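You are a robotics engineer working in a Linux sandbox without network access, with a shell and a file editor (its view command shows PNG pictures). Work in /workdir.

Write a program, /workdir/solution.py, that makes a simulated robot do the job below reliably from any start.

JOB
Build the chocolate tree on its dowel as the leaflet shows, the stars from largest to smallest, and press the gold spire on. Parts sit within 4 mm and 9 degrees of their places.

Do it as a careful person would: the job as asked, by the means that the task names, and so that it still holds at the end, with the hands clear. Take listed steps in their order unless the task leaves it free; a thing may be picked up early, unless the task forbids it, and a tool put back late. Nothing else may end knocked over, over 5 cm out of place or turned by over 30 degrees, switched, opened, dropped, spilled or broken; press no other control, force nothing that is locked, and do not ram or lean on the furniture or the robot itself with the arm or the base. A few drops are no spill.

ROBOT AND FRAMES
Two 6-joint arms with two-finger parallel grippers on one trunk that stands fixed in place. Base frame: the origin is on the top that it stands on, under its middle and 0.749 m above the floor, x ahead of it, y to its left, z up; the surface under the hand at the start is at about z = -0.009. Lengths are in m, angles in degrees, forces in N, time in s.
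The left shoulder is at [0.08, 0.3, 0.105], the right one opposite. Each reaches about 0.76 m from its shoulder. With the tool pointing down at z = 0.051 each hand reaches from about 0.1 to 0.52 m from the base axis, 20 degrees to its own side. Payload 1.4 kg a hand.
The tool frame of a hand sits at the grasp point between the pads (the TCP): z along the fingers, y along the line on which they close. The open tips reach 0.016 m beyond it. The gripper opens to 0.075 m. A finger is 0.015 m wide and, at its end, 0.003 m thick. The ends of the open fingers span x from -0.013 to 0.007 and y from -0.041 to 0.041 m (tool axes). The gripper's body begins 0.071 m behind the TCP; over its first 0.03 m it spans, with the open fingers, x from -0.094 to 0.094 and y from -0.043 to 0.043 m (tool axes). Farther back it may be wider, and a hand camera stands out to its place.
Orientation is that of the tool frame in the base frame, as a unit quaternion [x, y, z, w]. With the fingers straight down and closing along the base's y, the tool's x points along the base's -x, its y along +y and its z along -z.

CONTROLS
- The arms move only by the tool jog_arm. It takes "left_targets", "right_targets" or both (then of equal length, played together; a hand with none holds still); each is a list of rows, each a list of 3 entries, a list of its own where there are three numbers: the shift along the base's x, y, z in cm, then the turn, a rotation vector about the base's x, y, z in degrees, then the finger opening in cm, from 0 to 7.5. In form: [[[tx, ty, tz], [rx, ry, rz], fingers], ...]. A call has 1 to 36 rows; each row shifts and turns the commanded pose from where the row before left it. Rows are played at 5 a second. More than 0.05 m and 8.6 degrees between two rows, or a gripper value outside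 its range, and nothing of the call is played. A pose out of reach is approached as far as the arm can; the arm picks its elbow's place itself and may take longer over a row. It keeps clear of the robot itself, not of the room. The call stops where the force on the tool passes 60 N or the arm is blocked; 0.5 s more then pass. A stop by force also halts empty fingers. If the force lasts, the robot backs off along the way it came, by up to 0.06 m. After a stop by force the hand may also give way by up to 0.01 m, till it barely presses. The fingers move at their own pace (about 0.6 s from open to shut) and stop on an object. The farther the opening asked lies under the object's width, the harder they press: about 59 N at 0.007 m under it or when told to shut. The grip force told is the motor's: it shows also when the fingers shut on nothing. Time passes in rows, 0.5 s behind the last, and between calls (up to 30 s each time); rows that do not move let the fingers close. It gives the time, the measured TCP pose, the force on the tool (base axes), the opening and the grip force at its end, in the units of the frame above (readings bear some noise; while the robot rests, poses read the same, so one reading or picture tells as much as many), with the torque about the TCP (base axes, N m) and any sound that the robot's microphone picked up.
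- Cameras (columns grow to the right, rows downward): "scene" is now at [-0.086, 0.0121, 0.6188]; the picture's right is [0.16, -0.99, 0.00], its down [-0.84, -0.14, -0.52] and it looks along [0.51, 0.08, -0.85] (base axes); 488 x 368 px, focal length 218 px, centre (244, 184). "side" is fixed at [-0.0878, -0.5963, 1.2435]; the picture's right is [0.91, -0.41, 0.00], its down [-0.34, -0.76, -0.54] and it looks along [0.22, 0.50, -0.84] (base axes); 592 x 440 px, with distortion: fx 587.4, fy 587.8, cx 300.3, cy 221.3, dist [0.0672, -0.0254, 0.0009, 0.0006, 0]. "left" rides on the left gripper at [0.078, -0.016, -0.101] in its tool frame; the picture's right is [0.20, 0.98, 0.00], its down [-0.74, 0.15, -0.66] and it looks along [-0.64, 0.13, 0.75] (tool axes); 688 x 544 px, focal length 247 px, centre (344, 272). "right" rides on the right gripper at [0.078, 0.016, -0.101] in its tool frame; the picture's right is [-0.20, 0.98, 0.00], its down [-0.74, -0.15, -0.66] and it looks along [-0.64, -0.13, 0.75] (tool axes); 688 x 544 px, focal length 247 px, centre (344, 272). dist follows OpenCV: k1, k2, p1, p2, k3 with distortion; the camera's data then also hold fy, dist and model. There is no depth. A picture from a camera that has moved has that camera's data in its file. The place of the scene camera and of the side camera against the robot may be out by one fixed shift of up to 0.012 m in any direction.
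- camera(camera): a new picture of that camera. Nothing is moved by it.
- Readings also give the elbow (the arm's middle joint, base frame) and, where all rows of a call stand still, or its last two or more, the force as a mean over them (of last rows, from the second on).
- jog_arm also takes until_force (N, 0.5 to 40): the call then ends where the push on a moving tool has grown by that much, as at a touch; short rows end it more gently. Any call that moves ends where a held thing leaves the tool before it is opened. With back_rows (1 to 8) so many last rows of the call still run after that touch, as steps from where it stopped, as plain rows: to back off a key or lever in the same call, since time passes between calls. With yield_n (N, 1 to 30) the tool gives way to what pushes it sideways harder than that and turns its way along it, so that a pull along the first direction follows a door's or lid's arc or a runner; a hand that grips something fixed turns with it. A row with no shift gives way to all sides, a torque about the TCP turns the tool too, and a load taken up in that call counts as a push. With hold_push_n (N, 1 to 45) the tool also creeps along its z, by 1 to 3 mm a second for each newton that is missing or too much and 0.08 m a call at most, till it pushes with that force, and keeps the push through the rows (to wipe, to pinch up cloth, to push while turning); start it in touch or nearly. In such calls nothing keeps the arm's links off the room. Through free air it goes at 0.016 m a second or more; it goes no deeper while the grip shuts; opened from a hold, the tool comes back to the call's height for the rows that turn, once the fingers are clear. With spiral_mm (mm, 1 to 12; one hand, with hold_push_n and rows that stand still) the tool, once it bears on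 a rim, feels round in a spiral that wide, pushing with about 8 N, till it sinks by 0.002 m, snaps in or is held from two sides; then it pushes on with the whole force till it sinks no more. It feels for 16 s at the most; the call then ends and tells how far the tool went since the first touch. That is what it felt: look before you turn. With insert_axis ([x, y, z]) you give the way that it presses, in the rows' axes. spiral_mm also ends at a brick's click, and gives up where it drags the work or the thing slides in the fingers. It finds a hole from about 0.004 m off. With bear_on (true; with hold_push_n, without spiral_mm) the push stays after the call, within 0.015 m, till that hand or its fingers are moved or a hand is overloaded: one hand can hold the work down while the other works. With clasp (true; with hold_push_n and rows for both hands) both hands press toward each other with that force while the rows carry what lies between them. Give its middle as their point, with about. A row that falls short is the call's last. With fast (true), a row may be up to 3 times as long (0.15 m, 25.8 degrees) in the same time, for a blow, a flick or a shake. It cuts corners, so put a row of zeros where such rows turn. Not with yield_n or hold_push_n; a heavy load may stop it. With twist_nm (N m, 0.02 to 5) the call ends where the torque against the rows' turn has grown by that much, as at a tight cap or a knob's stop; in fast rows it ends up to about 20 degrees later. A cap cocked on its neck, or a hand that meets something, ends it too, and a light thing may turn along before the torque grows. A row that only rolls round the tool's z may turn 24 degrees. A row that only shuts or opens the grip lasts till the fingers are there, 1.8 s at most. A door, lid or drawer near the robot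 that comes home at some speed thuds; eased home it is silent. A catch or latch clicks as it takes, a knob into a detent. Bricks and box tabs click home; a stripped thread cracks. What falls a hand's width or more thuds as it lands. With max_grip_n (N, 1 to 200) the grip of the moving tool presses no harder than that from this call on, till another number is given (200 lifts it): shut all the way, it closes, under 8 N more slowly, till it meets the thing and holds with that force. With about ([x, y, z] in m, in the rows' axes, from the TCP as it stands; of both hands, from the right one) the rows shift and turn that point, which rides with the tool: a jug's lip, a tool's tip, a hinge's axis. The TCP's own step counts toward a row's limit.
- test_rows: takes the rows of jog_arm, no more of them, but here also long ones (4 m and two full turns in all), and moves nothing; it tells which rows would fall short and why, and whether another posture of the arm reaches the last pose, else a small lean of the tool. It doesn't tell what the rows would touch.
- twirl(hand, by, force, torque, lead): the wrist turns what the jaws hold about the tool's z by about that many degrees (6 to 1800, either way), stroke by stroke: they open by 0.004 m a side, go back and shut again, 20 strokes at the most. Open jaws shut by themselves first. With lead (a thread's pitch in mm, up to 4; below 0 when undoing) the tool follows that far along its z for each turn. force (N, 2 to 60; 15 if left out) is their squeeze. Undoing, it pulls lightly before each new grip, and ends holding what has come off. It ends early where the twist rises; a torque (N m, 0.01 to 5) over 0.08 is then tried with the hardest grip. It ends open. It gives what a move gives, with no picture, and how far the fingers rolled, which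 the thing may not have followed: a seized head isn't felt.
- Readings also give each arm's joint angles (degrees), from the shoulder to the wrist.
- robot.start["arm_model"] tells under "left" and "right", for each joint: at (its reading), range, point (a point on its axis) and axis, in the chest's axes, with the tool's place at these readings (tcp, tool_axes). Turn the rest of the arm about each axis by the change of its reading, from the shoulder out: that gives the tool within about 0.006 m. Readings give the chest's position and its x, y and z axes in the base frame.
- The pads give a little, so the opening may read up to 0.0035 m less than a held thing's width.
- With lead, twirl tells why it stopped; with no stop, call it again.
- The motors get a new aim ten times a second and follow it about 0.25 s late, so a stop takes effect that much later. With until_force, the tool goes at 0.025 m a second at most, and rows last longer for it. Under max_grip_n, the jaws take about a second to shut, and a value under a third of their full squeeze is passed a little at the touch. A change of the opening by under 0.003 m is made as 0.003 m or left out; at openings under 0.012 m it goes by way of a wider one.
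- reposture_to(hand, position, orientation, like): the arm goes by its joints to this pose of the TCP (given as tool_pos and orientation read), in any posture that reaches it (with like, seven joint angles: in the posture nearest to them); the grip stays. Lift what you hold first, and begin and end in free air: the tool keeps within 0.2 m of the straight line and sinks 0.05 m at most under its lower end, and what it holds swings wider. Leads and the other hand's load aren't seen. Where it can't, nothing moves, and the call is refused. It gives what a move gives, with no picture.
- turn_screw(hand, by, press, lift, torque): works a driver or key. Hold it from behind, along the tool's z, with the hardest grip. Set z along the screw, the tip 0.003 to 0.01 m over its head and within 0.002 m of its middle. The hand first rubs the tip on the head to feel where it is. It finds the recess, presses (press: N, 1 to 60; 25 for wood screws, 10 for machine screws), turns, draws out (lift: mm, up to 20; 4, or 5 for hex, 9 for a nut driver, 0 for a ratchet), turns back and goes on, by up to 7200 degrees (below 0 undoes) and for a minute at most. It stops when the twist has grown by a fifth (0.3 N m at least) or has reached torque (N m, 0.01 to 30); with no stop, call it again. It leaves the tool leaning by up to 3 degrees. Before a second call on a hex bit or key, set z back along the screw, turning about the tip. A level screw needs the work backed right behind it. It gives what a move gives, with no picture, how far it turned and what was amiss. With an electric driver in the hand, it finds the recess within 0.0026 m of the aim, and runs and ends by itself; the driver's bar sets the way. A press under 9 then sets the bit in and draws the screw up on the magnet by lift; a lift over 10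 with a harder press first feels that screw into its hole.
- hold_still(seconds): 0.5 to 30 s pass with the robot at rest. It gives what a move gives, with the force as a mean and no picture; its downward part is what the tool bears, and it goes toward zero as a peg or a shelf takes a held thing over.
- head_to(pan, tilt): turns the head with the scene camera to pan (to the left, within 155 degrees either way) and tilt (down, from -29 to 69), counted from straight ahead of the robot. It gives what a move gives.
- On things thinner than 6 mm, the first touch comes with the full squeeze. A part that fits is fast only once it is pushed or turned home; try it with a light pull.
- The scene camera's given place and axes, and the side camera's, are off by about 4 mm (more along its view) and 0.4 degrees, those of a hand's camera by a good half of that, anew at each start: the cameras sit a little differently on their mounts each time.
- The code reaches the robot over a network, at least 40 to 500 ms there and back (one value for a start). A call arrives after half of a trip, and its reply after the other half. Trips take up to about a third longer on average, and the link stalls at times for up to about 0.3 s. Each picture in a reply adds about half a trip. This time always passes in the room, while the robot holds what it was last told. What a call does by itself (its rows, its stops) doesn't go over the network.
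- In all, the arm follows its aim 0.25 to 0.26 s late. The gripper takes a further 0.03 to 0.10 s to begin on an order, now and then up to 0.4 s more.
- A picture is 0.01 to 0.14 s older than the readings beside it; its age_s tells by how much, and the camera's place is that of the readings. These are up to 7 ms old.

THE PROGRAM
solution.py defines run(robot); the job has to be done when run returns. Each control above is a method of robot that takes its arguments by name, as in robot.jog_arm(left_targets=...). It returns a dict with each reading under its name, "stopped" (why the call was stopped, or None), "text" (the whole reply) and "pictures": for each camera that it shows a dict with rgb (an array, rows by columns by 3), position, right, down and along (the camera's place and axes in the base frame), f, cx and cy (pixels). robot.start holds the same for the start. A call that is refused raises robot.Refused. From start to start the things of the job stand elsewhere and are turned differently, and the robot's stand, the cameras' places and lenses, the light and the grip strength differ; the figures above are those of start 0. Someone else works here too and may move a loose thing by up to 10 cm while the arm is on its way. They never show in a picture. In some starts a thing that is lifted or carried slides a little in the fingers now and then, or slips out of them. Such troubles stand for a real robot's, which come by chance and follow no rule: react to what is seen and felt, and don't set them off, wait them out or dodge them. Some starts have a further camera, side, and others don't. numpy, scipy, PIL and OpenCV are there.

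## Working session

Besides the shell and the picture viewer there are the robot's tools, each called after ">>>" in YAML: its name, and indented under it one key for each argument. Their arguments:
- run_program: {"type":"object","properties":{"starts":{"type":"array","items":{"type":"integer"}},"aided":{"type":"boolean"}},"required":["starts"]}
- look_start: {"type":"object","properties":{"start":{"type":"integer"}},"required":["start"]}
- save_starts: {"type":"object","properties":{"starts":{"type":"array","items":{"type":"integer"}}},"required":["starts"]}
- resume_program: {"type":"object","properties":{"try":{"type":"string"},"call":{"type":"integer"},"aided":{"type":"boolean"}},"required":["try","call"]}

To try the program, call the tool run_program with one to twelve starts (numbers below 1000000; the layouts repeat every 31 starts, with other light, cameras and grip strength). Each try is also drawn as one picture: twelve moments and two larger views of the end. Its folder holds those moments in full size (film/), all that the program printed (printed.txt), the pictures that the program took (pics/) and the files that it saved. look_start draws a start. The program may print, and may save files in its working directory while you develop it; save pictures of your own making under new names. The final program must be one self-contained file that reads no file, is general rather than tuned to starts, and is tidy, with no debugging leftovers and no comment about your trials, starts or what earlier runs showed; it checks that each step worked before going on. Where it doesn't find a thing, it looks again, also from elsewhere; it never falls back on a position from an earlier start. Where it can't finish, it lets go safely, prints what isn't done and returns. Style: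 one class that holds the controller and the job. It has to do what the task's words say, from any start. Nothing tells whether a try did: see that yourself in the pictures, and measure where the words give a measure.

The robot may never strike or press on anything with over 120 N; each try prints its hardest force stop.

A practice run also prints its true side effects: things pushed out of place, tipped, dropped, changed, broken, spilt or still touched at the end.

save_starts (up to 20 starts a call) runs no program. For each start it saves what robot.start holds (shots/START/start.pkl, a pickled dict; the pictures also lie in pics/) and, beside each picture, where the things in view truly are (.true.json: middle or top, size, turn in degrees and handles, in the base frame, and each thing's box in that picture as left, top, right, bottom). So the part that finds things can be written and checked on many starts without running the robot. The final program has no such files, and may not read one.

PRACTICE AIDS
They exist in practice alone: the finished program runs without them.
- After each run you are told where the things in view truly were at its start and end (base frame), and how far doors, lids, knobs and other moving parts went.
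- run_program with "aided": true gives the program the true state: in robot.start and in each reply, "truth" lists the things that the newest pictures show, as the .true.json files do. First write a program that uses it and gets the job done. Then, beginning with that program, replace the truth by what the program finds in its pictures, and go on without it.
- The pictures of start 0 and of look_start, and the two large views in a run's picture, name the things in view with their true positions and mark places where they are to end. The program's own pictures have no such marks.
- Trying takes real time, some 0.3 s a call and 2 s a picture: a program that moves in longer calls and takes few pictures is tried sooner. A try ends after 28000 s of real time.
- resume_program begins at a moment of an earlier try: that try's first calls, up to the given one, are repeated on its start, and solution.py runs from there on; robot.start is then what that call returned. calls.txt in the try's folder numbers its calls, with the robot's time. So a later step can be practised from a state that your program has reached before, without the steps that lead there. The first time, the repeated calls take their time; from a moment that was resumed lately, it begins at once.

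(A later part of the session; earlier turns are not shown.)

>>> run_program:
  starts: [327,328,329,330,331,332,333,334,335,336,337,338]

```text
start 327: the program ran to its end; ended at 1470 s after 949 calls; force stops 0; side effects: none; picture: runs/097_start327/film.png
truly, at the start (base frame, m): marble tree foot middle [0.371, -0.056, 0.095], turned 14.0 degrees; chocolate trunk middle [0.204, -0.024, 0.005], turned -147.0 degrees; chocolate star middle [0.555, -0.185, -0.002], turned 103.0 degrees; white chocolate ring middle [0.503, 0.221, -0.001], turned -175.0 degrees; chocolate star middle [0.314, 0.129, -0.002], turned -72.0 degrees; white chocolate ring middle [0.447, -0.28, -0.001], turned 166.0 degrees; chocolate star middle [0.252, 0.278, -0.002], turned 158.0 degrees; white chocolate ring middle [0.238, -0.283, -0.001], turned 100.0 degrees; chocolate star middle [0.575, -0.378, -0.002], turned -92.0 degrees; white chocolate ring middle [0.453, -0.218, -0.001], turned -166.0 degrees; chocolate star middle [0.428, 0.329, -0.002], turned -1.0 degrees; white chocolate ring middle [0.435, 0.115, -0.001], turned -122.0 degrees; chocolate star middle [0.183, -0.419, -0.002], turned -28.0 degrees; gold spire middle [0.517, -0.484, 0.005], turned -150.0 degrees; chocolate tree leaflet middle [0.64, 0.242, 0.124], turned -88.0 degrees
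truly, at the end (base frame, m): marble tree foot middle [0.372, -0.055, 0.095], turned 14.0 degrees; chocolate trunk middle [0.372, -0.055, 0.029], turned -151.0 degrees; chocolate star middle [0.372, -0.055, 0.048], turned 130.0 degrees; white chocolate ring middle [0.372, -0.055, 0.165], turned 137.0 degrees; chocolate star middle [0.372, -0.056, 0.074], turned -80.0 degrees; white chocolate ring middle [0.372, -0.056, 0.113], turned -154.0 degrees; chocolate star middle [0.372, -0.055, 0.1], turned 130.0 degrees; white chocolate ring middle [0.373, -0.055, 0.139], turned 138.0 degrees; chocolate star middle [0.372, -0.056, 0.126], turned -80.0 degrees; white chocolate ring middle [0.372, -0.055, 0.087], turned -142.0 degrees; chocolate star middle [0.372, -0.055, 0.152], turned -50.0 degrees; chocolate star middle [0.372, -0.056, 0.178], turned 100.0 degrees; gold spire middle [0.372, -0.055, 0.218], turned -140.0 degrees
Trouble: the ring isn't where it was.

start 328: the program ran to its end; ended at 1531 s after 992 calls; force stops 0; side effects: none; picture: runs/097_start328/film.png
truly, at the start (base frame, m): marble tree foot middle [0.351, 0.098, 0.099], turned -97.0 degrees; chocolate trunk middle [0.19, 0.039, 0.008], turned 79.0 degrees; chocolate star middle [0.405, -0.234, 0.001], turned 95.0 degrees; white chocolate ring middle [0.364, 0.522, 0.002], turned -156.0 degrees; chocolate star middle [0.371, 0.259, 0.001], turned 101.0 degrees; white chocolate ring middle [0.269, 0.251, 0.002], turned 4.0 degrees; chocolate star middle [0.221, 0.397, 0.001], turned -14.0 degrees; white chocolate ring middle [0.163, -0.163, 0.002], turned 49.0 degrees; chocolate star middle [0.336, -0.061, 0.001], turned -2.0 degrees; white chocolate ring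 middle [0.518, -0.253, 0.002], turned 92.0 degrees; chocolate star middle [0.462, 0.444, 0.001], turned -66.0 degrees; white chocolate ring middle [0.497, 0.109, 0.002], turned -110.0 degrees; chocolate star middle [0.272, -0.192, 0.001], turned 52.0 degrees; gold spire middle [0.587, 0.011, 0.009], turned -139.0 degrees; chocolate tree leaflet middle [0.686, 0.328, 0.128], turned -91.0 degrees
truly, at the end (base frame, m): marble tree foot middle [0.352, 0.1, 0.099], turned -97.0 degrees; chocolate trunk middle [0.353, 0.1, 0.032], turned 53.0 degrees; chocolate star middle [0.352, 0.1, 0.051], turned 149.0 degrees; white chocolate ring middle [0.353, 0.1, 0.168], turned 130.0 degrees; chocolate star middle [0.352, 0.1, 0.077], turned 59.0 degrees; white chocolate ring middle [0.353, 0.1, 0.09], turned 4.0 degrees; chocolate star middle [0.353, 0.1, 0.103], turned -151.0 degrees; white chocolate ring middle [0.353, 0.1, 0.116], turned 94.0 degrees; chocolate star middle [0.352, 0.101, 0.129], turned -1.0 degrees; chocolate star middle [0.352, 0.101, 0.155], turned -151.0 degrees; white chocolate ring middle [0.353, 0.101, 0.064], turned -127.0 degrees; chocolate star middle [0.353, 0.1, 0.181], turned 59.0 degrees; gold spire middle [0.352, 0.1, 0.222], turned -128.0 degrees

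start 329: the program ran to its end; ended at 1077 s after 950 calls; force stops 0; side effects: none; picture: runs/097_start329/film.png
truly, at the start (base frame, m): marble tree foot middle [0.368, -0.041, 0.103], turned -96.0 degrees; chocolate trunk middle [0.29, 0.157, 0.013], turned 138.0 degrees; chocolate star middle [0.487, -0.3, 0.006], turned 138.0 degrees; white chocolate ring middle [0.509, 0.042, 0.007], turned -80.0 degrees; chocolate star middle [0.257, 0.373, 0.006], turned -58.0 degrees; white chocolate ring middle [0.2, -0.158, 0.007], turned 13.0 degrees; chocolate star middle [0.467, 0.383, 0.006], turned -81.0 degrees; white chocolate ring middle [0.293, -0.433, 0.007], turned -151.0 degrees; chocolate star middle [0.498, -0.126, 0.006], turned -100.0 degrees; white chocolate ring middle [0.2, -0.098, 0.007], turned 157.0 degrees; chocolate star middle [0.195, 0.173, 0.006], turned -25.0 degrees; white chocolate ring middle [0.461, 0.215, 0.007], turned 76.0 degrees; chocolate star middle [0.286, -0.346, 0.006], turned -55.0 degrees; gold spire middle [0.244, 0.017, 0.013], turned -28.0 degrees; chocolate tree leaflet middle [0.682, 0.185, 0.132], turned -99.0 degrees
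truly, at the end (base frame, m): marble tree foot middle [0.367, -0.04, 0.103], turned -96.0 degrees; chocolate trunk middle [0.368, -0.039, 0.037], turned 147.0 degrees; chocolate star middle [0.367, -0.04, 0.056], turned -169.0 degrees; white chocolate ring middle [0.368, -0.04, 0.069], turned -100.0 degrees; chocolate star middle [0.367, -0.039, 0.082], turned 160.0 degrees; white chocolate ring middle [0.367, -0.04, 0.095], turned 39.0 degrees; chocolate star middle [0.367, -0.04, 0.108], turned -109.0 degrees; white chocolate ring middle [0.367, -0.04, 0.173], turned -65.0 degrees; chocolate star middle [0.367, -0.04, 0.134], turned -79.0 degrees; white chocolate ring middle [0.367, -0.04, 0.121], turned -164.0 degrees; chocolate star middle [0.367, -0.04, 0.16], turned -49.0 degrees; white chocolate ring middle [0.367, -0.039, 0.147], turned 26.0 degrees; chocolate star middle [0.368, -0.04, 0.186], turned -20.0 degrees; gold spire middle [0.367, -0.04, 0.226], turned -136.0 degrees
Trouble: the ring isn't where it was.

start 330: the program ran to its end; ended at 1114 s after 911 calls; force stops 0; side effects: none; picture: runs/097_start330/film.png
truly, at the start (base frame, m): marble tree foot middle [0.285, -0.012, 0.101], turned -93.0 degrees; chocolate trunk middle [0.104, 0.122, 0.011], turned -107.0 degrees; chocolate star middle [0.436, -0.348, 0.004], turned -41.0 degrees; white chocolate ring middle [0.466, 0.299, 0.005], turned 166.0 degrees; chocolate star middle [0.329, 0.148, 0.004], turned -91.0 degrees; white chocolate ring middle [0.144, -0.232, 0.005], turned -98.0 degrees; chocolate star middle [0.222, 0.372, 0.004], turned -45.0 degrees; white chocolate ring middle [0.421, -0.114, 0.005], turned 72.0 degrees; chocolate star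 middle [0.27, -0.195, 0.004], turned -94.0 degrees; white chocolate ring middle [0.156, -0.067, 0.005], turned 155.0 degrees; chocolate star middle [0.208, 0.226, 0.004], turned -84.0 degrees; white chocolate ring middle [0.457, 0.085, 0.005], turned -34.0 degrees; chocolate star middle [0.297, -0.458, 0.004], turned -85.0 degrees; gold spire middle [0.433, -0.002, 0.011], turned 65.0 degrees; chocolate tree leaflet middle [0.604, 0.242, 0.13], turned -90.0 degrees
truly, at the end (base frame, m): marble tree foot middle [0.285, -0.012, 0.101], turned -93.0 degrees; chocolate trunk middle [0.285, -0.012, 0.035], turned -162.0 degrees; chocolate star middle [0.285, -0.012, 0.054], turned 21.0 degrees; white chocolate ring middle [0.285, -0.012, 0.17], turned 106.0 degrees; chocolate star middle [0.285, -0.012, 0.08], turned -129.0 degrees; white chocolate ring middle [0.285, -0.013, 0.144], turned -23.0 degrees; chocolate star middle [0.285, -0.013, 0.105], turned 141.0 degrees; white chocolate ring middle [0.286, -0.012, 0.093], turned 108.0 degrees; chocolate star middle [0.285, -0.013, 0.131], turned -69.0 degrees; white chocolate ring middle [0.285, -0.013, 0.067], turned 170.0 degrees; chocolate star middle [0.285, -0.012, 0.157], turned -99.0 degrees; white chocolate ring middle [0.285, -0.012, 0.118], turned -64.0 degrees; chocolate star middle [0.285, -0.012, 0.183], turned 51.0 degrees; gold spire middle [0.285, -0.012, 0.224], turned 111.0 degrees; chocolate tree leaflet middle [0.604, 0.242, 0.13], turned -90.0 degrees

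start 331: the program ran to its end; ended at 1350 s after 996 calls; force stops 0; side effects: none; picture: runs/097_start331/film.png
truly, at the start (base frame, m): marble tree foot middle [0.169, 0.067, 0.098], turned -14.0 degrees; chocolate trunk middle [0.215, 0.217, 0.008], turned -115.0 degrees; chocolate star middle [0.326, -0.419, 0.001], turned 37.0 degrees; white chocolate ring middle [0.429, 0.234, 0.002], turned -8.0 degrees; chocolate star middle [0.345, 0.037, 0.001], turned -30.0 degrees; white chocolate ring middle [0.244, -0.216, 0.002], turned 34.0 degrees; chocolate star middle [0.293, 0.4, 0.001], turned 67.0 degrees; white chocolate ring middle [0.463, -0.19, 0.002], turned -57.0 degrees; chocolate star middle [0.372, -0.143, 0.001], turned -94.0 degrees; white chocolate ring middle [0.253, -0.278, 0.002], turned 121.0 degrees; chocolate star middle [0.433, 0.437, 0.001], turned 113.0 degrees; white chocolate ring middle [0.518, 0.089, 0.002], turned -93.0 degrees; chocolate star middle [0.123, -0.14, 0.001], turned -89.0 degrees; gold spire middle [0.587, -0.008, 0.008], turned -159.0 degrees; chocolate tree leaflet middle [0.669, 0.258, 0.127], turned -94.0 degrees
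truly, at the end (base frame, m): marble tree foot middle [0.169, 0.067, 0.098], turned -14.0 degrees; chocolate star middle [0.169, 0.067, 0.051], turned 160.0 degrees; white chocolate ring middle [0.168, 0.067, 0.09], turned -68.0 degrees; chocolate star middle [0.169, 0.066, 0.077], turned 9.0 degrees; white chocolate ring middle [0.169, 0.067, 0.064], turned 8.0 degrees; chocolate star middle [0.168, 0.067, 0.103], turned -81.0 degrees; white chocolate ring middle [0.169, 0.067, 0.167], turned 17.0 degrees; chocolate star middle [0.169, 0.068, 0.129], turned -111.0 degrees; white chocolate ring middle [0.169, 0.067, 0.141], turned -139.0 degrees; chocolate star middle [0.169, 0.067, 0.154], turned 39.0 degrees; white chocolate ring middle [0.169, 0.068, 0.116], turned -156.0 degrees; chocolate star middle [0.169, 0.067, 0.18], turned -111.0 degrees; gold spire middle [0.169, 0.067, 0.221], turned -130.0 degrees

start 332: the program ran to its end; ended at 1319 s after 936 calls; force stops 0; side effects: none; picture: runs/097_start332/film.png
truly, at the start (base frame, m): marble tree foot middle [0.382, 0.022, 0.095], turned -174.0 degrees; chocolate trunk middle [0.252, 0.269, 0.005], turned -28.0 degrees; chocolate star middle [0.512, -0.312, -0.002], turned -172.0 degrees; white chocolate ring middle [0.28, 0.162, -0.001], turned -9.0 degrees; chocolate star middle [0.385, 0.205, -0.002], turned 72.0 degrees; white chocolate ring middle [0.273, -0.19, -0.001], turned 112.0 degrees; chocolate star middle [0.288, 0.39, -0.002], turned 157.0 degrees; white chocolate ring middle [0.346, -0.269, -0.001], turned 16.0 degrees; chocolate star middle [0.431, -0.189, -0.002], turned 174.0 degrees; white chocolate ring middle [0.108, -0.109, -0.001], turned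 145.0 degrees; chocolate star middle [0.079, 0.157, -0.002], turned -82.0 degrees; white chocolate ring middle [0.478, 0.318, -0.001], turned 86.0 degrees; chocolate star middle [0.396, -0.413, -0.002], turned 55.0 degrees; gold spire middle [0.159, 0.047, 0.006], turned -143.0 degrees; chocolate tree leaflet middle [0.611, 0.385, 0.125], turned -86.0 degrees
truly, at the end (base frame, m): marble tree foot middle [0.382, 0.023, 0.095], turned -174.0 degrees; chocolate trunk middle [0.382, 0.023, 0.029], turned -62.0 degrees; chocolate star middle [0.381, 0.024, 0.048], turned -109.0 degrees; white chocolate ring middle [0.382, 0.024, 0.061], turned -44.0 degrees; chocolate star middle [0.382, 0.023, 0.074], turned 42.0 degrees; white chocolate ring middle [0.382, 0.023, 0.087], turned 148.0 degrees; chocolate star middle [0.382, 0.023, 0.1], turned 72.0 degrees; white chocolate ring middle [0.381, 0.023, 0.113], turned 56.0 degrees; chocolate star middle [0.382, 0.024, 0.126], turned -138.0 degrees; white chocolate ring middle [0.382, 0.024, 0.138], turned -149.0 degrees; chocolate star middle [0.381, 0.024, 0.151], turned -168.0 degrees; white chocolate ring middle [0.381, 0.024, 0.164], turned 46.0 degrees; chocolate star middle [0.382, 0.023, 0.177], turned 162.0 degrees; gold spire middle [0.382, 0.023, 0.219], turned -141.0 degrees; chocolate tree leaflet middle [0.611, 0.385, 0.125], turned -86.0 degrees

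start 333: the program ran to its end; ended at 1234 s after 1023 calls; force stops 0; side effects: none; picture: runs/097_start333/film.png
truly, at the start (base frame, m): marble tree foot middle [0.361, -0.008, 0.099], turned -96.0 degrees; chocolate trunk middle [0.074, 0.137, 0.009], turned -76.0 degrees; chocolate star middle [0.369, -0.247, 0.002], turned 29.0 degrees; white chocolate ring middle [0.363, 0.474, 0.003], turned 74.0 degrees; chocolate star middle [0.306, 0.311, 0.002], turned 20.0 degrees; white chocolate ring middle [0.25, 0.143, 0.003], turned -118.0 degrees; chocolate star middle [0.177, 0.486, 0.002], turned -81.0 degrees; white chocolate ring middle [0.108, -0.014, 0.003], turned 10.0 degrees; chocolate star middle [0.549, 0.065, 0.002], turned 156.0 degrees; white chocolate ring middle [0.215, -0.115, 0.003], turned 108.0 degrees; chocolate star middle [0.368, 0.562, 0.002], turned 115.0 degrees; white chocolate ring middle [0.213, 0.02, 0.003], turned 176.0 degrees; chocolate star middle [0.112, -0.173, 0.002], turned 66.0 degrees; gold spire middle [0.348, 0.201, 0.009], turned 4.0 degrees; chocolate tree leaflet middle [0.56, 0.356, 0.129], turned -89.0 degrees
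truly, at the end (base frame, m): marble tree foot middle [0.362, -0.007, 0.099], turned -96.0 degrees; chocolate trunk middle [0.362, -0.007, 0.033], turned -179.0 degrees; chocolate star middle [0.362, -0.008, 0.052], turned 39.0 degrees; white chocolate ring middle [0.362, -0.007, 0.169], turned -5.0 degrees; chocolate star middle [0.361, -0.007, 0.078], turned -51.0 degrees; white chocolate ring middle [0.362, -0.007, 0.117], turned -152.0 degrees; chocolate star middle [0.361, -0.007, 0.104], turned -141.0 degrees; white chocolate ring middle [0.361, -0.008, 0.143], turned -85.0 degrees; chocolate star middle [0.361, -0.008, 0.13], turned 129.0 degrees; white chocolate ring middle [0.362, -0.007, 0.091], turned 139.0 degrees; chocolate star middle [0.361, -0.007, 0.156], turned 39.0 degrees; white chocolate ring middle [0.361, -0.007, 0.065], turned 155.0 degrees; chocolate star middle [0.362, -0.008, 0.182], turned -172.0 degrees; gold spire middle [0.362, -0.007, 0.222], turned -143.0 degrees; chocolate tree leaflet middle [0.56, 0.356, 0.129], turned -89.0 degrees
Trouble: the trunk didn't go onto the dowel.

start 334: the program ran to its end; ended at 1256 s after 965 calls; force stops 0; side effects: none; picture: runs/097_start334/film.png
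truly, at the start (base frame, m): marble tree foot middle [0.32, 0.053, 0.099], turned -82.0 degrees; chocolate trunk middle [0.183, 0.275, 0.009], turned -8.0 degrees; chocolate star middle [0.323, -0.21, 0.002], turned 166.0 degrees; white chocolate ring middle [0.488, 0.292, 0.003], turned -177.0 degrees; chocolate star middle [0.309, 0.288, 0.002], turned 74.0 degrees; white chocolate ring middle [0.395, -0.083, 0.003], turned 32.0 degrees; chocolate star middle [0.361, 0.517, 0.002], turned -148.0 degrees; white chocolate ring middle [0.339, -0.089, 0.003], turned 64.0 degrees; chocolate star middle [0.137, 0.039, 0.002], turned -61.0 degrees; white chocolate ring middle [0.332, -0.323, 0.003], turned 2.0 degrees; chocolate star middle [0.469, 0.122, 0.002], turned 102.0 degrees; white chocolate ring middle [0.437, 0.039, 0.003], turned 178.0 degrees; chocolate star middle [0.52, -0.215, 0.002], turned 79.0 degrees; gold spire middle [0.43, 0.275, 0.01], turned -114.0 degrees; chocolate tree leaflet middle [0.63, 0.332, 0.129], turned -88.0 degrees
truly, at the end (base frame, m): marble tree foot middle [0.322, 0.055, 0.099], turned -82.0 degrees; chocolate trunk middle [0.322, 0.056, 0.033], turned -78.0 degrees; chocolate star middle [0.322, 0.056, 0.052], turned 161.0 degrees; white chocolate ring middle [0.322, 0.056, 0.143], turned 143.0 degrees; chocolate star middle [0.322, 0.055, 0.078], turned 71.0 degrees; white chocolate ring middle [0.322, 0.055, 0.117], turned 52.0 degrees; chocolate star middle [0.323, 0.055, 0.104], turned 101.0 degrees; white chocolate ring middle [0.322, 0.055, 0.091], turned 76.0 degrees; chocolate star middle [0.322, 0.056, 0.13], turned -108.0 degrees; white chocolate ring middle [0.322, 0.055, 0.169], turned 33.0 degrees;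 chocolate star middle [0.323, 0.056, 0.156], turned 102.0 degrees; white chocolate ring middle [0.322, 0.055, 0.065], turned 125.0 degrees; chocolate star middle [0.322, 0.056, 0.182], turned 132.0 degrees; gold spire middle [0.322, 0.055, 0.223], turned 144.0 degrees; chocolate tree leaflet middle [0.63, 0.332, 0.129], turned -88.0 degrees
Trouble: the ring isn't where it was.

start 335: the program ran to its end; ended at 1339 s after 939 calls; force stops 0; side effects: none; picture: runs/097_start335/film.png
truly, at the start (base frame, m): marble tree foot middle [0.331, -0.082, 0.102], turned 78.0 degrees; chocolate trunk middle [0.233, 0.063, 0.012], turned 178.0 degrees; chocolate star middle [0.111, -0.478, 0.005], turned 31.0 degrees; white chocolate ring middle [0.498, -0.161, 0.006], turned -99.0 degrees; chocolate star middle [0.453, 0.082, 0.005], turned 86.0 degrees; white chocolate ring middle [0.317, -0.257, 0.006], turned -61.0 degrees; chocolate star middle [0.224, 0.323, 0.005], turned -45.0 degrees; white chocolate ring middle [0.499, -0.107, 0.006], turned -50.0 degrees; chocolate star middle [0.426, -0.337, 0.005], turned 114.0 degrees; white chocolate ring middle [0.318, -0.458, 0.006], turned 5.0 degrees; chocolate star middle [0.458, 0.205, 0.005], turned 168.0 degrees; white chocolate ring middle [0.548, -0.258, 0.006], turned -80.0 degrees; chocolate star middle [0.106, -0.077, 0.005], turned -173.0 degrees; gold spire middle [0.244, -0.242, 0.012], turned 159.0 degrees; chocolate tree leaflet middle [0.642, 0.089, 0.131], turned -90.0 degrees
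truly, at the end (base frame, m): marble tree foot middle [0.331, -0.081, 0.102], turned 78.0 degrees; chocolate trunk middle [0.33, -0.081, 0.036], turned 142.0 degrees; chocolate star middle [0.33, -0.082, 0.055], turned -169.0 degrees; white chocolate ring middle [0.331, -0.081, 0.119], turned -74.0 degrees; chocolate star middle [0.33, -0.082, 0.08], turned 41.0 degrees; white chocolate ring middle [0.33, -0.081, 0.093], turned -37.0 degrees; chocolate star middle [0.33, -0.082, 0.106], turned -110.0 degrees; white chocolate ring middle [0.331, -0.081, 0.067], turned -49.0 degrees; chocolate star middle [0.33, -0.081, 0.132], turned 160.0 degrees; white chocolate ring middle [0.33, -0.081, 0.171], turned 90.0 degrees; chocolate star middle [0.331, -0.081, 0.158], turned 131.0 degrees; white chocolate ring middle [0.33, -0.081, 0.145], turned -26.0 degrees; chocolate star middle [0.331, -0.081, 0.184], turned -80.0 degrees; gold spire middle [0.331, -0.081, 0.225], turned -138.0 degrees

start 336: the program ran to its end; ended at 1215 s after 969 calls; force stops 0; side effects: none; picture: runs/097_start336/film.png
truly, at the start (base frame, m): marble tree foot middle [0.194, -0.079, 0.095], turned 92.0 degrees; chocolate trunk middle [0.282, 0.067, 0.005], turned -42.0 degrees; chocolate star middle [0.442, -0.389, -0.002], turned -177.0 degrees; white chocolate ring middle [0.336, 0.178, -0.001], turned -129.0 degrees; chocolate star middle [0.554, -0.173, -0.002], turned -79.0 degrees; white chocolate ring middle [0.381, -0.069, -0.001], turned 100.0 degrees; chocolate star middle [0.248, 0.327, -0.002], turned -157.0 degrees; white chocolate ring middle [0.656, -0.167, -0.001], turned 165.0 degrees; chocolate star middle [0.379, -0.178, -0.002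], turned -162.0 degrees; white chocolate ring middle [0.317, -0.367, -0.001], turned 155.0 degrees; chocolate star middle [0.416, 0.274, -0.002], turned -4.0 degrees; white chocolate ring middle [0.526, 0.179, -0.001], turned -133.0 degrees; chocolate star middle [0.21, -0.351, -0.002], turned 102.0 degrees; gold spire middle [0.328, -0.291, 0.005], turned -9.0 degrees; chocolate tree leaflet middle [0.671, 0.211, 0.125], turned -88.0 degrees
truly, at the end (base frame, m): marble tree foot middle [0.193, -0.079, 0.095], turned 92.0 degrees; chocolate trunk middle [0.193, -0.078, 0.029], turned -67.0 degrees; chocolate star middle [0.193, -0.078, 0.048], turned -118.0 degrees; white chocolate ring middle [0.194, -0.078, 0.087], turned 176.0 degrees; chocolate star middle [0.193, -0.079, 0.074], turned -89.0 degrees; chocolate star middle [0.193, -0.078, 0.1], turned 62.0 degrees; white chocolate ring middle [0.193, -0.078, 0.165], turned -150.0 degrees; chocolate star middle [0.193, -0.079, 0.126], turned -149.0 degrees; white chocolate ring middle [0.193, -0.078, 0.113], turned -130.0 degrees; chocolate star middle [0.193, -0.078, 0.152], turned -59.0 degrees; white chocolate ring middle [0.193, -0.079, 0.139], turned 173.0 degrees; chocolate star middle [0.194, -0.079, 0.178], turned -89.0 degrees; gold spire middle [0.193, -0.079, 0.218], turned 101.0 degrees

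start 337: the program ran to its end; ended at 1314 s after 1149 calls; force stops 0; side effects: none; picture: runs/097_start337/film.png
truly, at the start (base frame, m): marble tree foot middle [0.292, -0.026, 0.101], turned 78.0 degrees; chocolate trunk middle [0.457, -0.065, 0.011], turned 27.0 degrees; chocolate star middle [0.559, -0.273, 0.004], turned -85.0 degrees; white chocolate ring middle [0.251, 0.169, 0.005], turned -16.0 degrees; chocolate star middle [0.393, 0.171, 0.004], turned -88.0 degrees; white chocolate ring middle [0.182, 0.129, 0.005], turned -177.0 degrees; chocolate star middle [0.243, 0.313, 0.004], turned 148.0 degrees; white chocolate ring middle [0.351, -0.449, 0.005], turned 73.0 degrees; chocolate star middle [0.318, -0.19, 0.004], turned -113.0 degrees; white chocolate ring middle [0.338, -0.299, 0.005], turned 149.0 degrees; chocolate star middle [0.463, 0.361, 0.004], turned 85.0 degrees; white chocolate ring middle [0.502, 0.23, 0.005], turned 164.0 degrees; chocolate star middle [0.125, -0.179, 0.004], turned -128.0 degrees; gold spire middle [0.447, -0.146, 0.012], turned 28.0 degrees; chocolate tree leaflet middle [0.646, 0.182, 0.131], turned -94.0 degrees
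truly, at the end (base frame, m): marble tree foot middle [0.292, -0.025, 0.101], turned 78.0 degrees; chocolate star middle [0.291, -0.025, 0.054], turned -41.0 degrees; white chocolate ring middle [0.292, -0.025, 0.093], turned -25.0 degrees; chocolate star middle [0.292, -0.025, 0.08], turned -131.0 degrees; white chocolate ring middle [0.292, -0.024, 0.067], turned 157.0 degrees; chocolate star middle [0.291, -0.025, 0.106], turned 19.0 degrees; white chocolate ring middle [0.292, -0.024, 0.171], turned 168.0 degrees; chocolate star middle [0.291, -0.025, 0.132], turned -131.0 degrees; white chocolate ring middle [0.292, -0.025, 0.119], turned -161.0 degrees; chocolate star middle [0.291, -0.025, 0.158], turned 20.0 degrees; white chocolate ring middle [0.291, -0.025, 0.145], turned 100.0 degrees; chocolate star middle [0.291, -0.025, 0.184], turned -70.0 degrees; gold spire middle [0.292, -0.025, 0.225], turned 132.0 degrees
Trouble: the star 5 slipped out of the fingers.
Trouble: the star 5 slipped out of the fingers.

start 338: the program ran to its end; ended at 1243 s after 1144 calls; force stops 0; side effects: none; picture: runs/097_start338/film.png
truly, at the start (base frame, m): marble tree foot middle [0.286, 0.342, 0.094], turned -6.0 degrees; chocolate trunk middle [0.166, 0.195, 0.003], turned -58.0 degrees; chocolate star middle [0.241, -0.225, -0.004], turned 141.0 degrees; white chocolate ring middle [0.532, 0.401, -0.003], turned -48.0 degrees; chocolate star middle [0.65, 0.386, -0.004], turned -128.0 degrees; white chocolate ring middle [0.426, 0.226, -0.003], turned -5.0 degrees; chocolate star middle [0.45, 0.563, -0.004], turned 16.0 degrees; white chocolate ring middle [0.372, 0.184, -0.003], turned -5.0 degrees; chocolate star middle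 [0.31, 0.03, -0.004], turned -175.0 degrees; white chocolate ring middle [0.208, -0.008, -0.003], turned 121.0 degrees; chocolate star middle [0.451, 0.069, -0.004], turned -74.0 degrees; white chocolate ring middle [0.501, -0.021, -0.003], turned -94.0 degrees; chocolate star middle [0.046, -0.124, -0.004], turned 31.0 degrees; gold spire middle [0.436, -0.052, 0.004], turned 84.0 degrees; chocolate tree leaflet middle [0.768, 0.177, 0.123], turned -131.0 degrees
truly, at the end (base frame, m): marble tree foot middle [0.286, 0.342, 0.094], turned -6.0 degrees; chocolate trunk middle [0.286, 0.342, 0.027], turned -148.0 degrees; chocolate star middle [0.286, 0.342, 0.046], turned 179.0 degrees; white chocolate ring middle [0.286, 0.343, 0.111], turned -53.0 degrees; chocolate star middle [0.286, 0.342, 0.072], turned -91.0 degrees; white chocolate ring middle [0.286, 0.342, 0.085], turned 4.0 degrees; chocolate star middle [0.287, 0.342, 0.098], turned -60.0 degrees; white chocolate ring middle [0.286, 0.342, 0.059], turned -8.0 degrees; chocolate star middle [0.286, 0.343, 0.124], turned -91.0 degrees; white chocolate ring middle [0.286, 0.342, 0.137], turned -164.0 degrees; chocolate star middle [0.286, 0.343, 0.15], turned -1.0 degrees; white chocolate ring middle [0.286, 0.342, 0.163], turned -58.0 degrees; chocolate star middle [0.286, 0.342, 0.176], turned -151.0 degrees; gold spire middle [0.286, 0.342, 0.217], turned -117.0 degrees
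Trouble: the star 4 isn't where it was.
```

View /workdir/runs/097_start337/film.png

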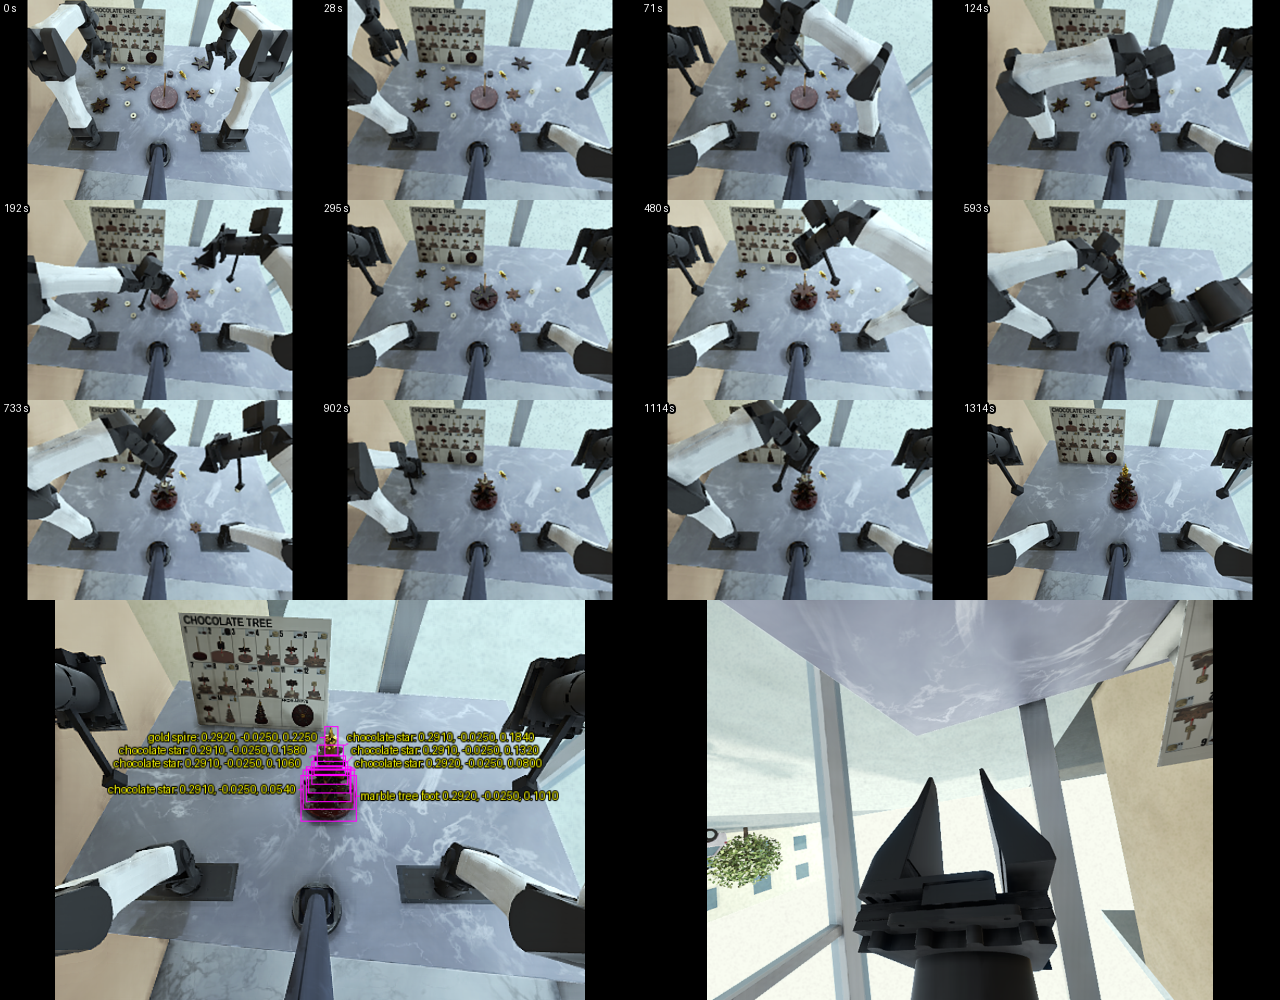

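View /workdir/runs/097_start333/film.png

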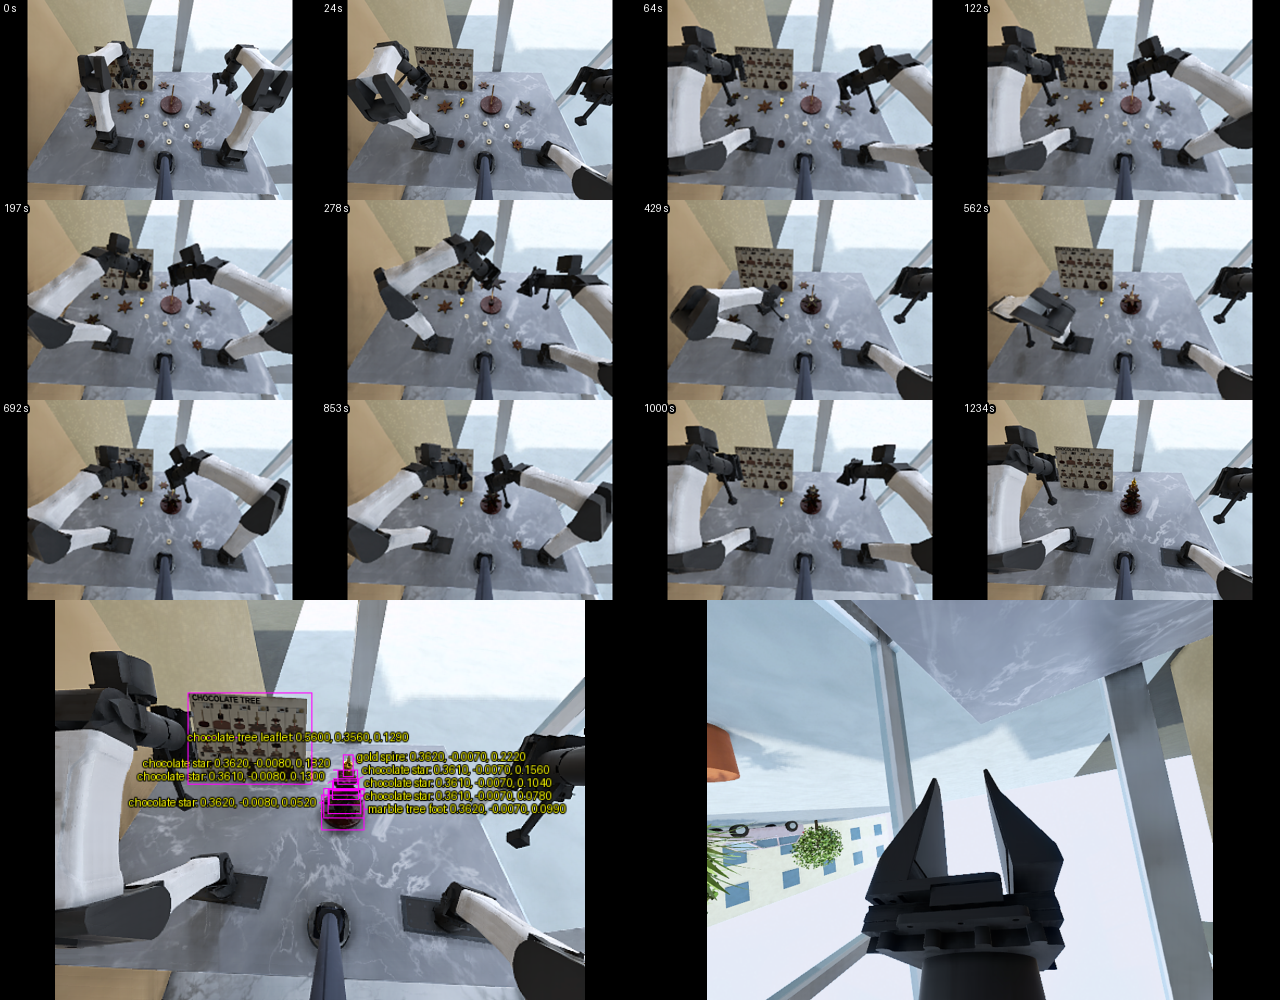

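```bash
cd /workdir; md5sum solution.py; cp solution.py dev/final_097.py; ls runs/097_start337 runs/097_start337/film; for d in runs/097_start*; do echo "$d: $(cat $d/printed.txt | tr '\n' '|')"; done; grep -il "thud" runs/097_start*/calls.txt; head -5 runs/097_start337/calls.txt
```

```text
eaf58ca613fd6c1c22fc26a32d21443c  solution.py
runs/097_start337:
calls.txt
film
film.png
pics
printed.txt
solution.py

runs/097_start337/film:
00_0s.png
01_28s.png
02_71s.png
03_124s.png
04_192s.png
05_295s.png
06_480s.png
07_593s.png
08_733s.png
09_902s.png
10_1114s.png
11_1314s.png
runs/097_start327: Trouble: the ring isn't where it was.|
runs/097_start328: 
runs/097_start329: Trouble: the ring isn't where it was.|
runs/097_start330: 
runs/097_start331: 
runs/097_start332: 
runs/097_start333: Trouble: the trunk didn't go onto the dowel.|
runs/097_start334: Trouble: the ring isn't where it was.|
runs/097_start335: 
runs/097_start336: 
runs/097_start337: Trouble: the star 5 slipped out of the fingers.|Trouble: the star 5 slipped out of the fingers.|
runs/097_start338: Trouble: the star 4 isn't where it was.|
1 0.1 s camera
2 1.9 s camera
3 2.3 s test_rows
4 5.1 s jog_arm
5 5.3 s test_rows
```

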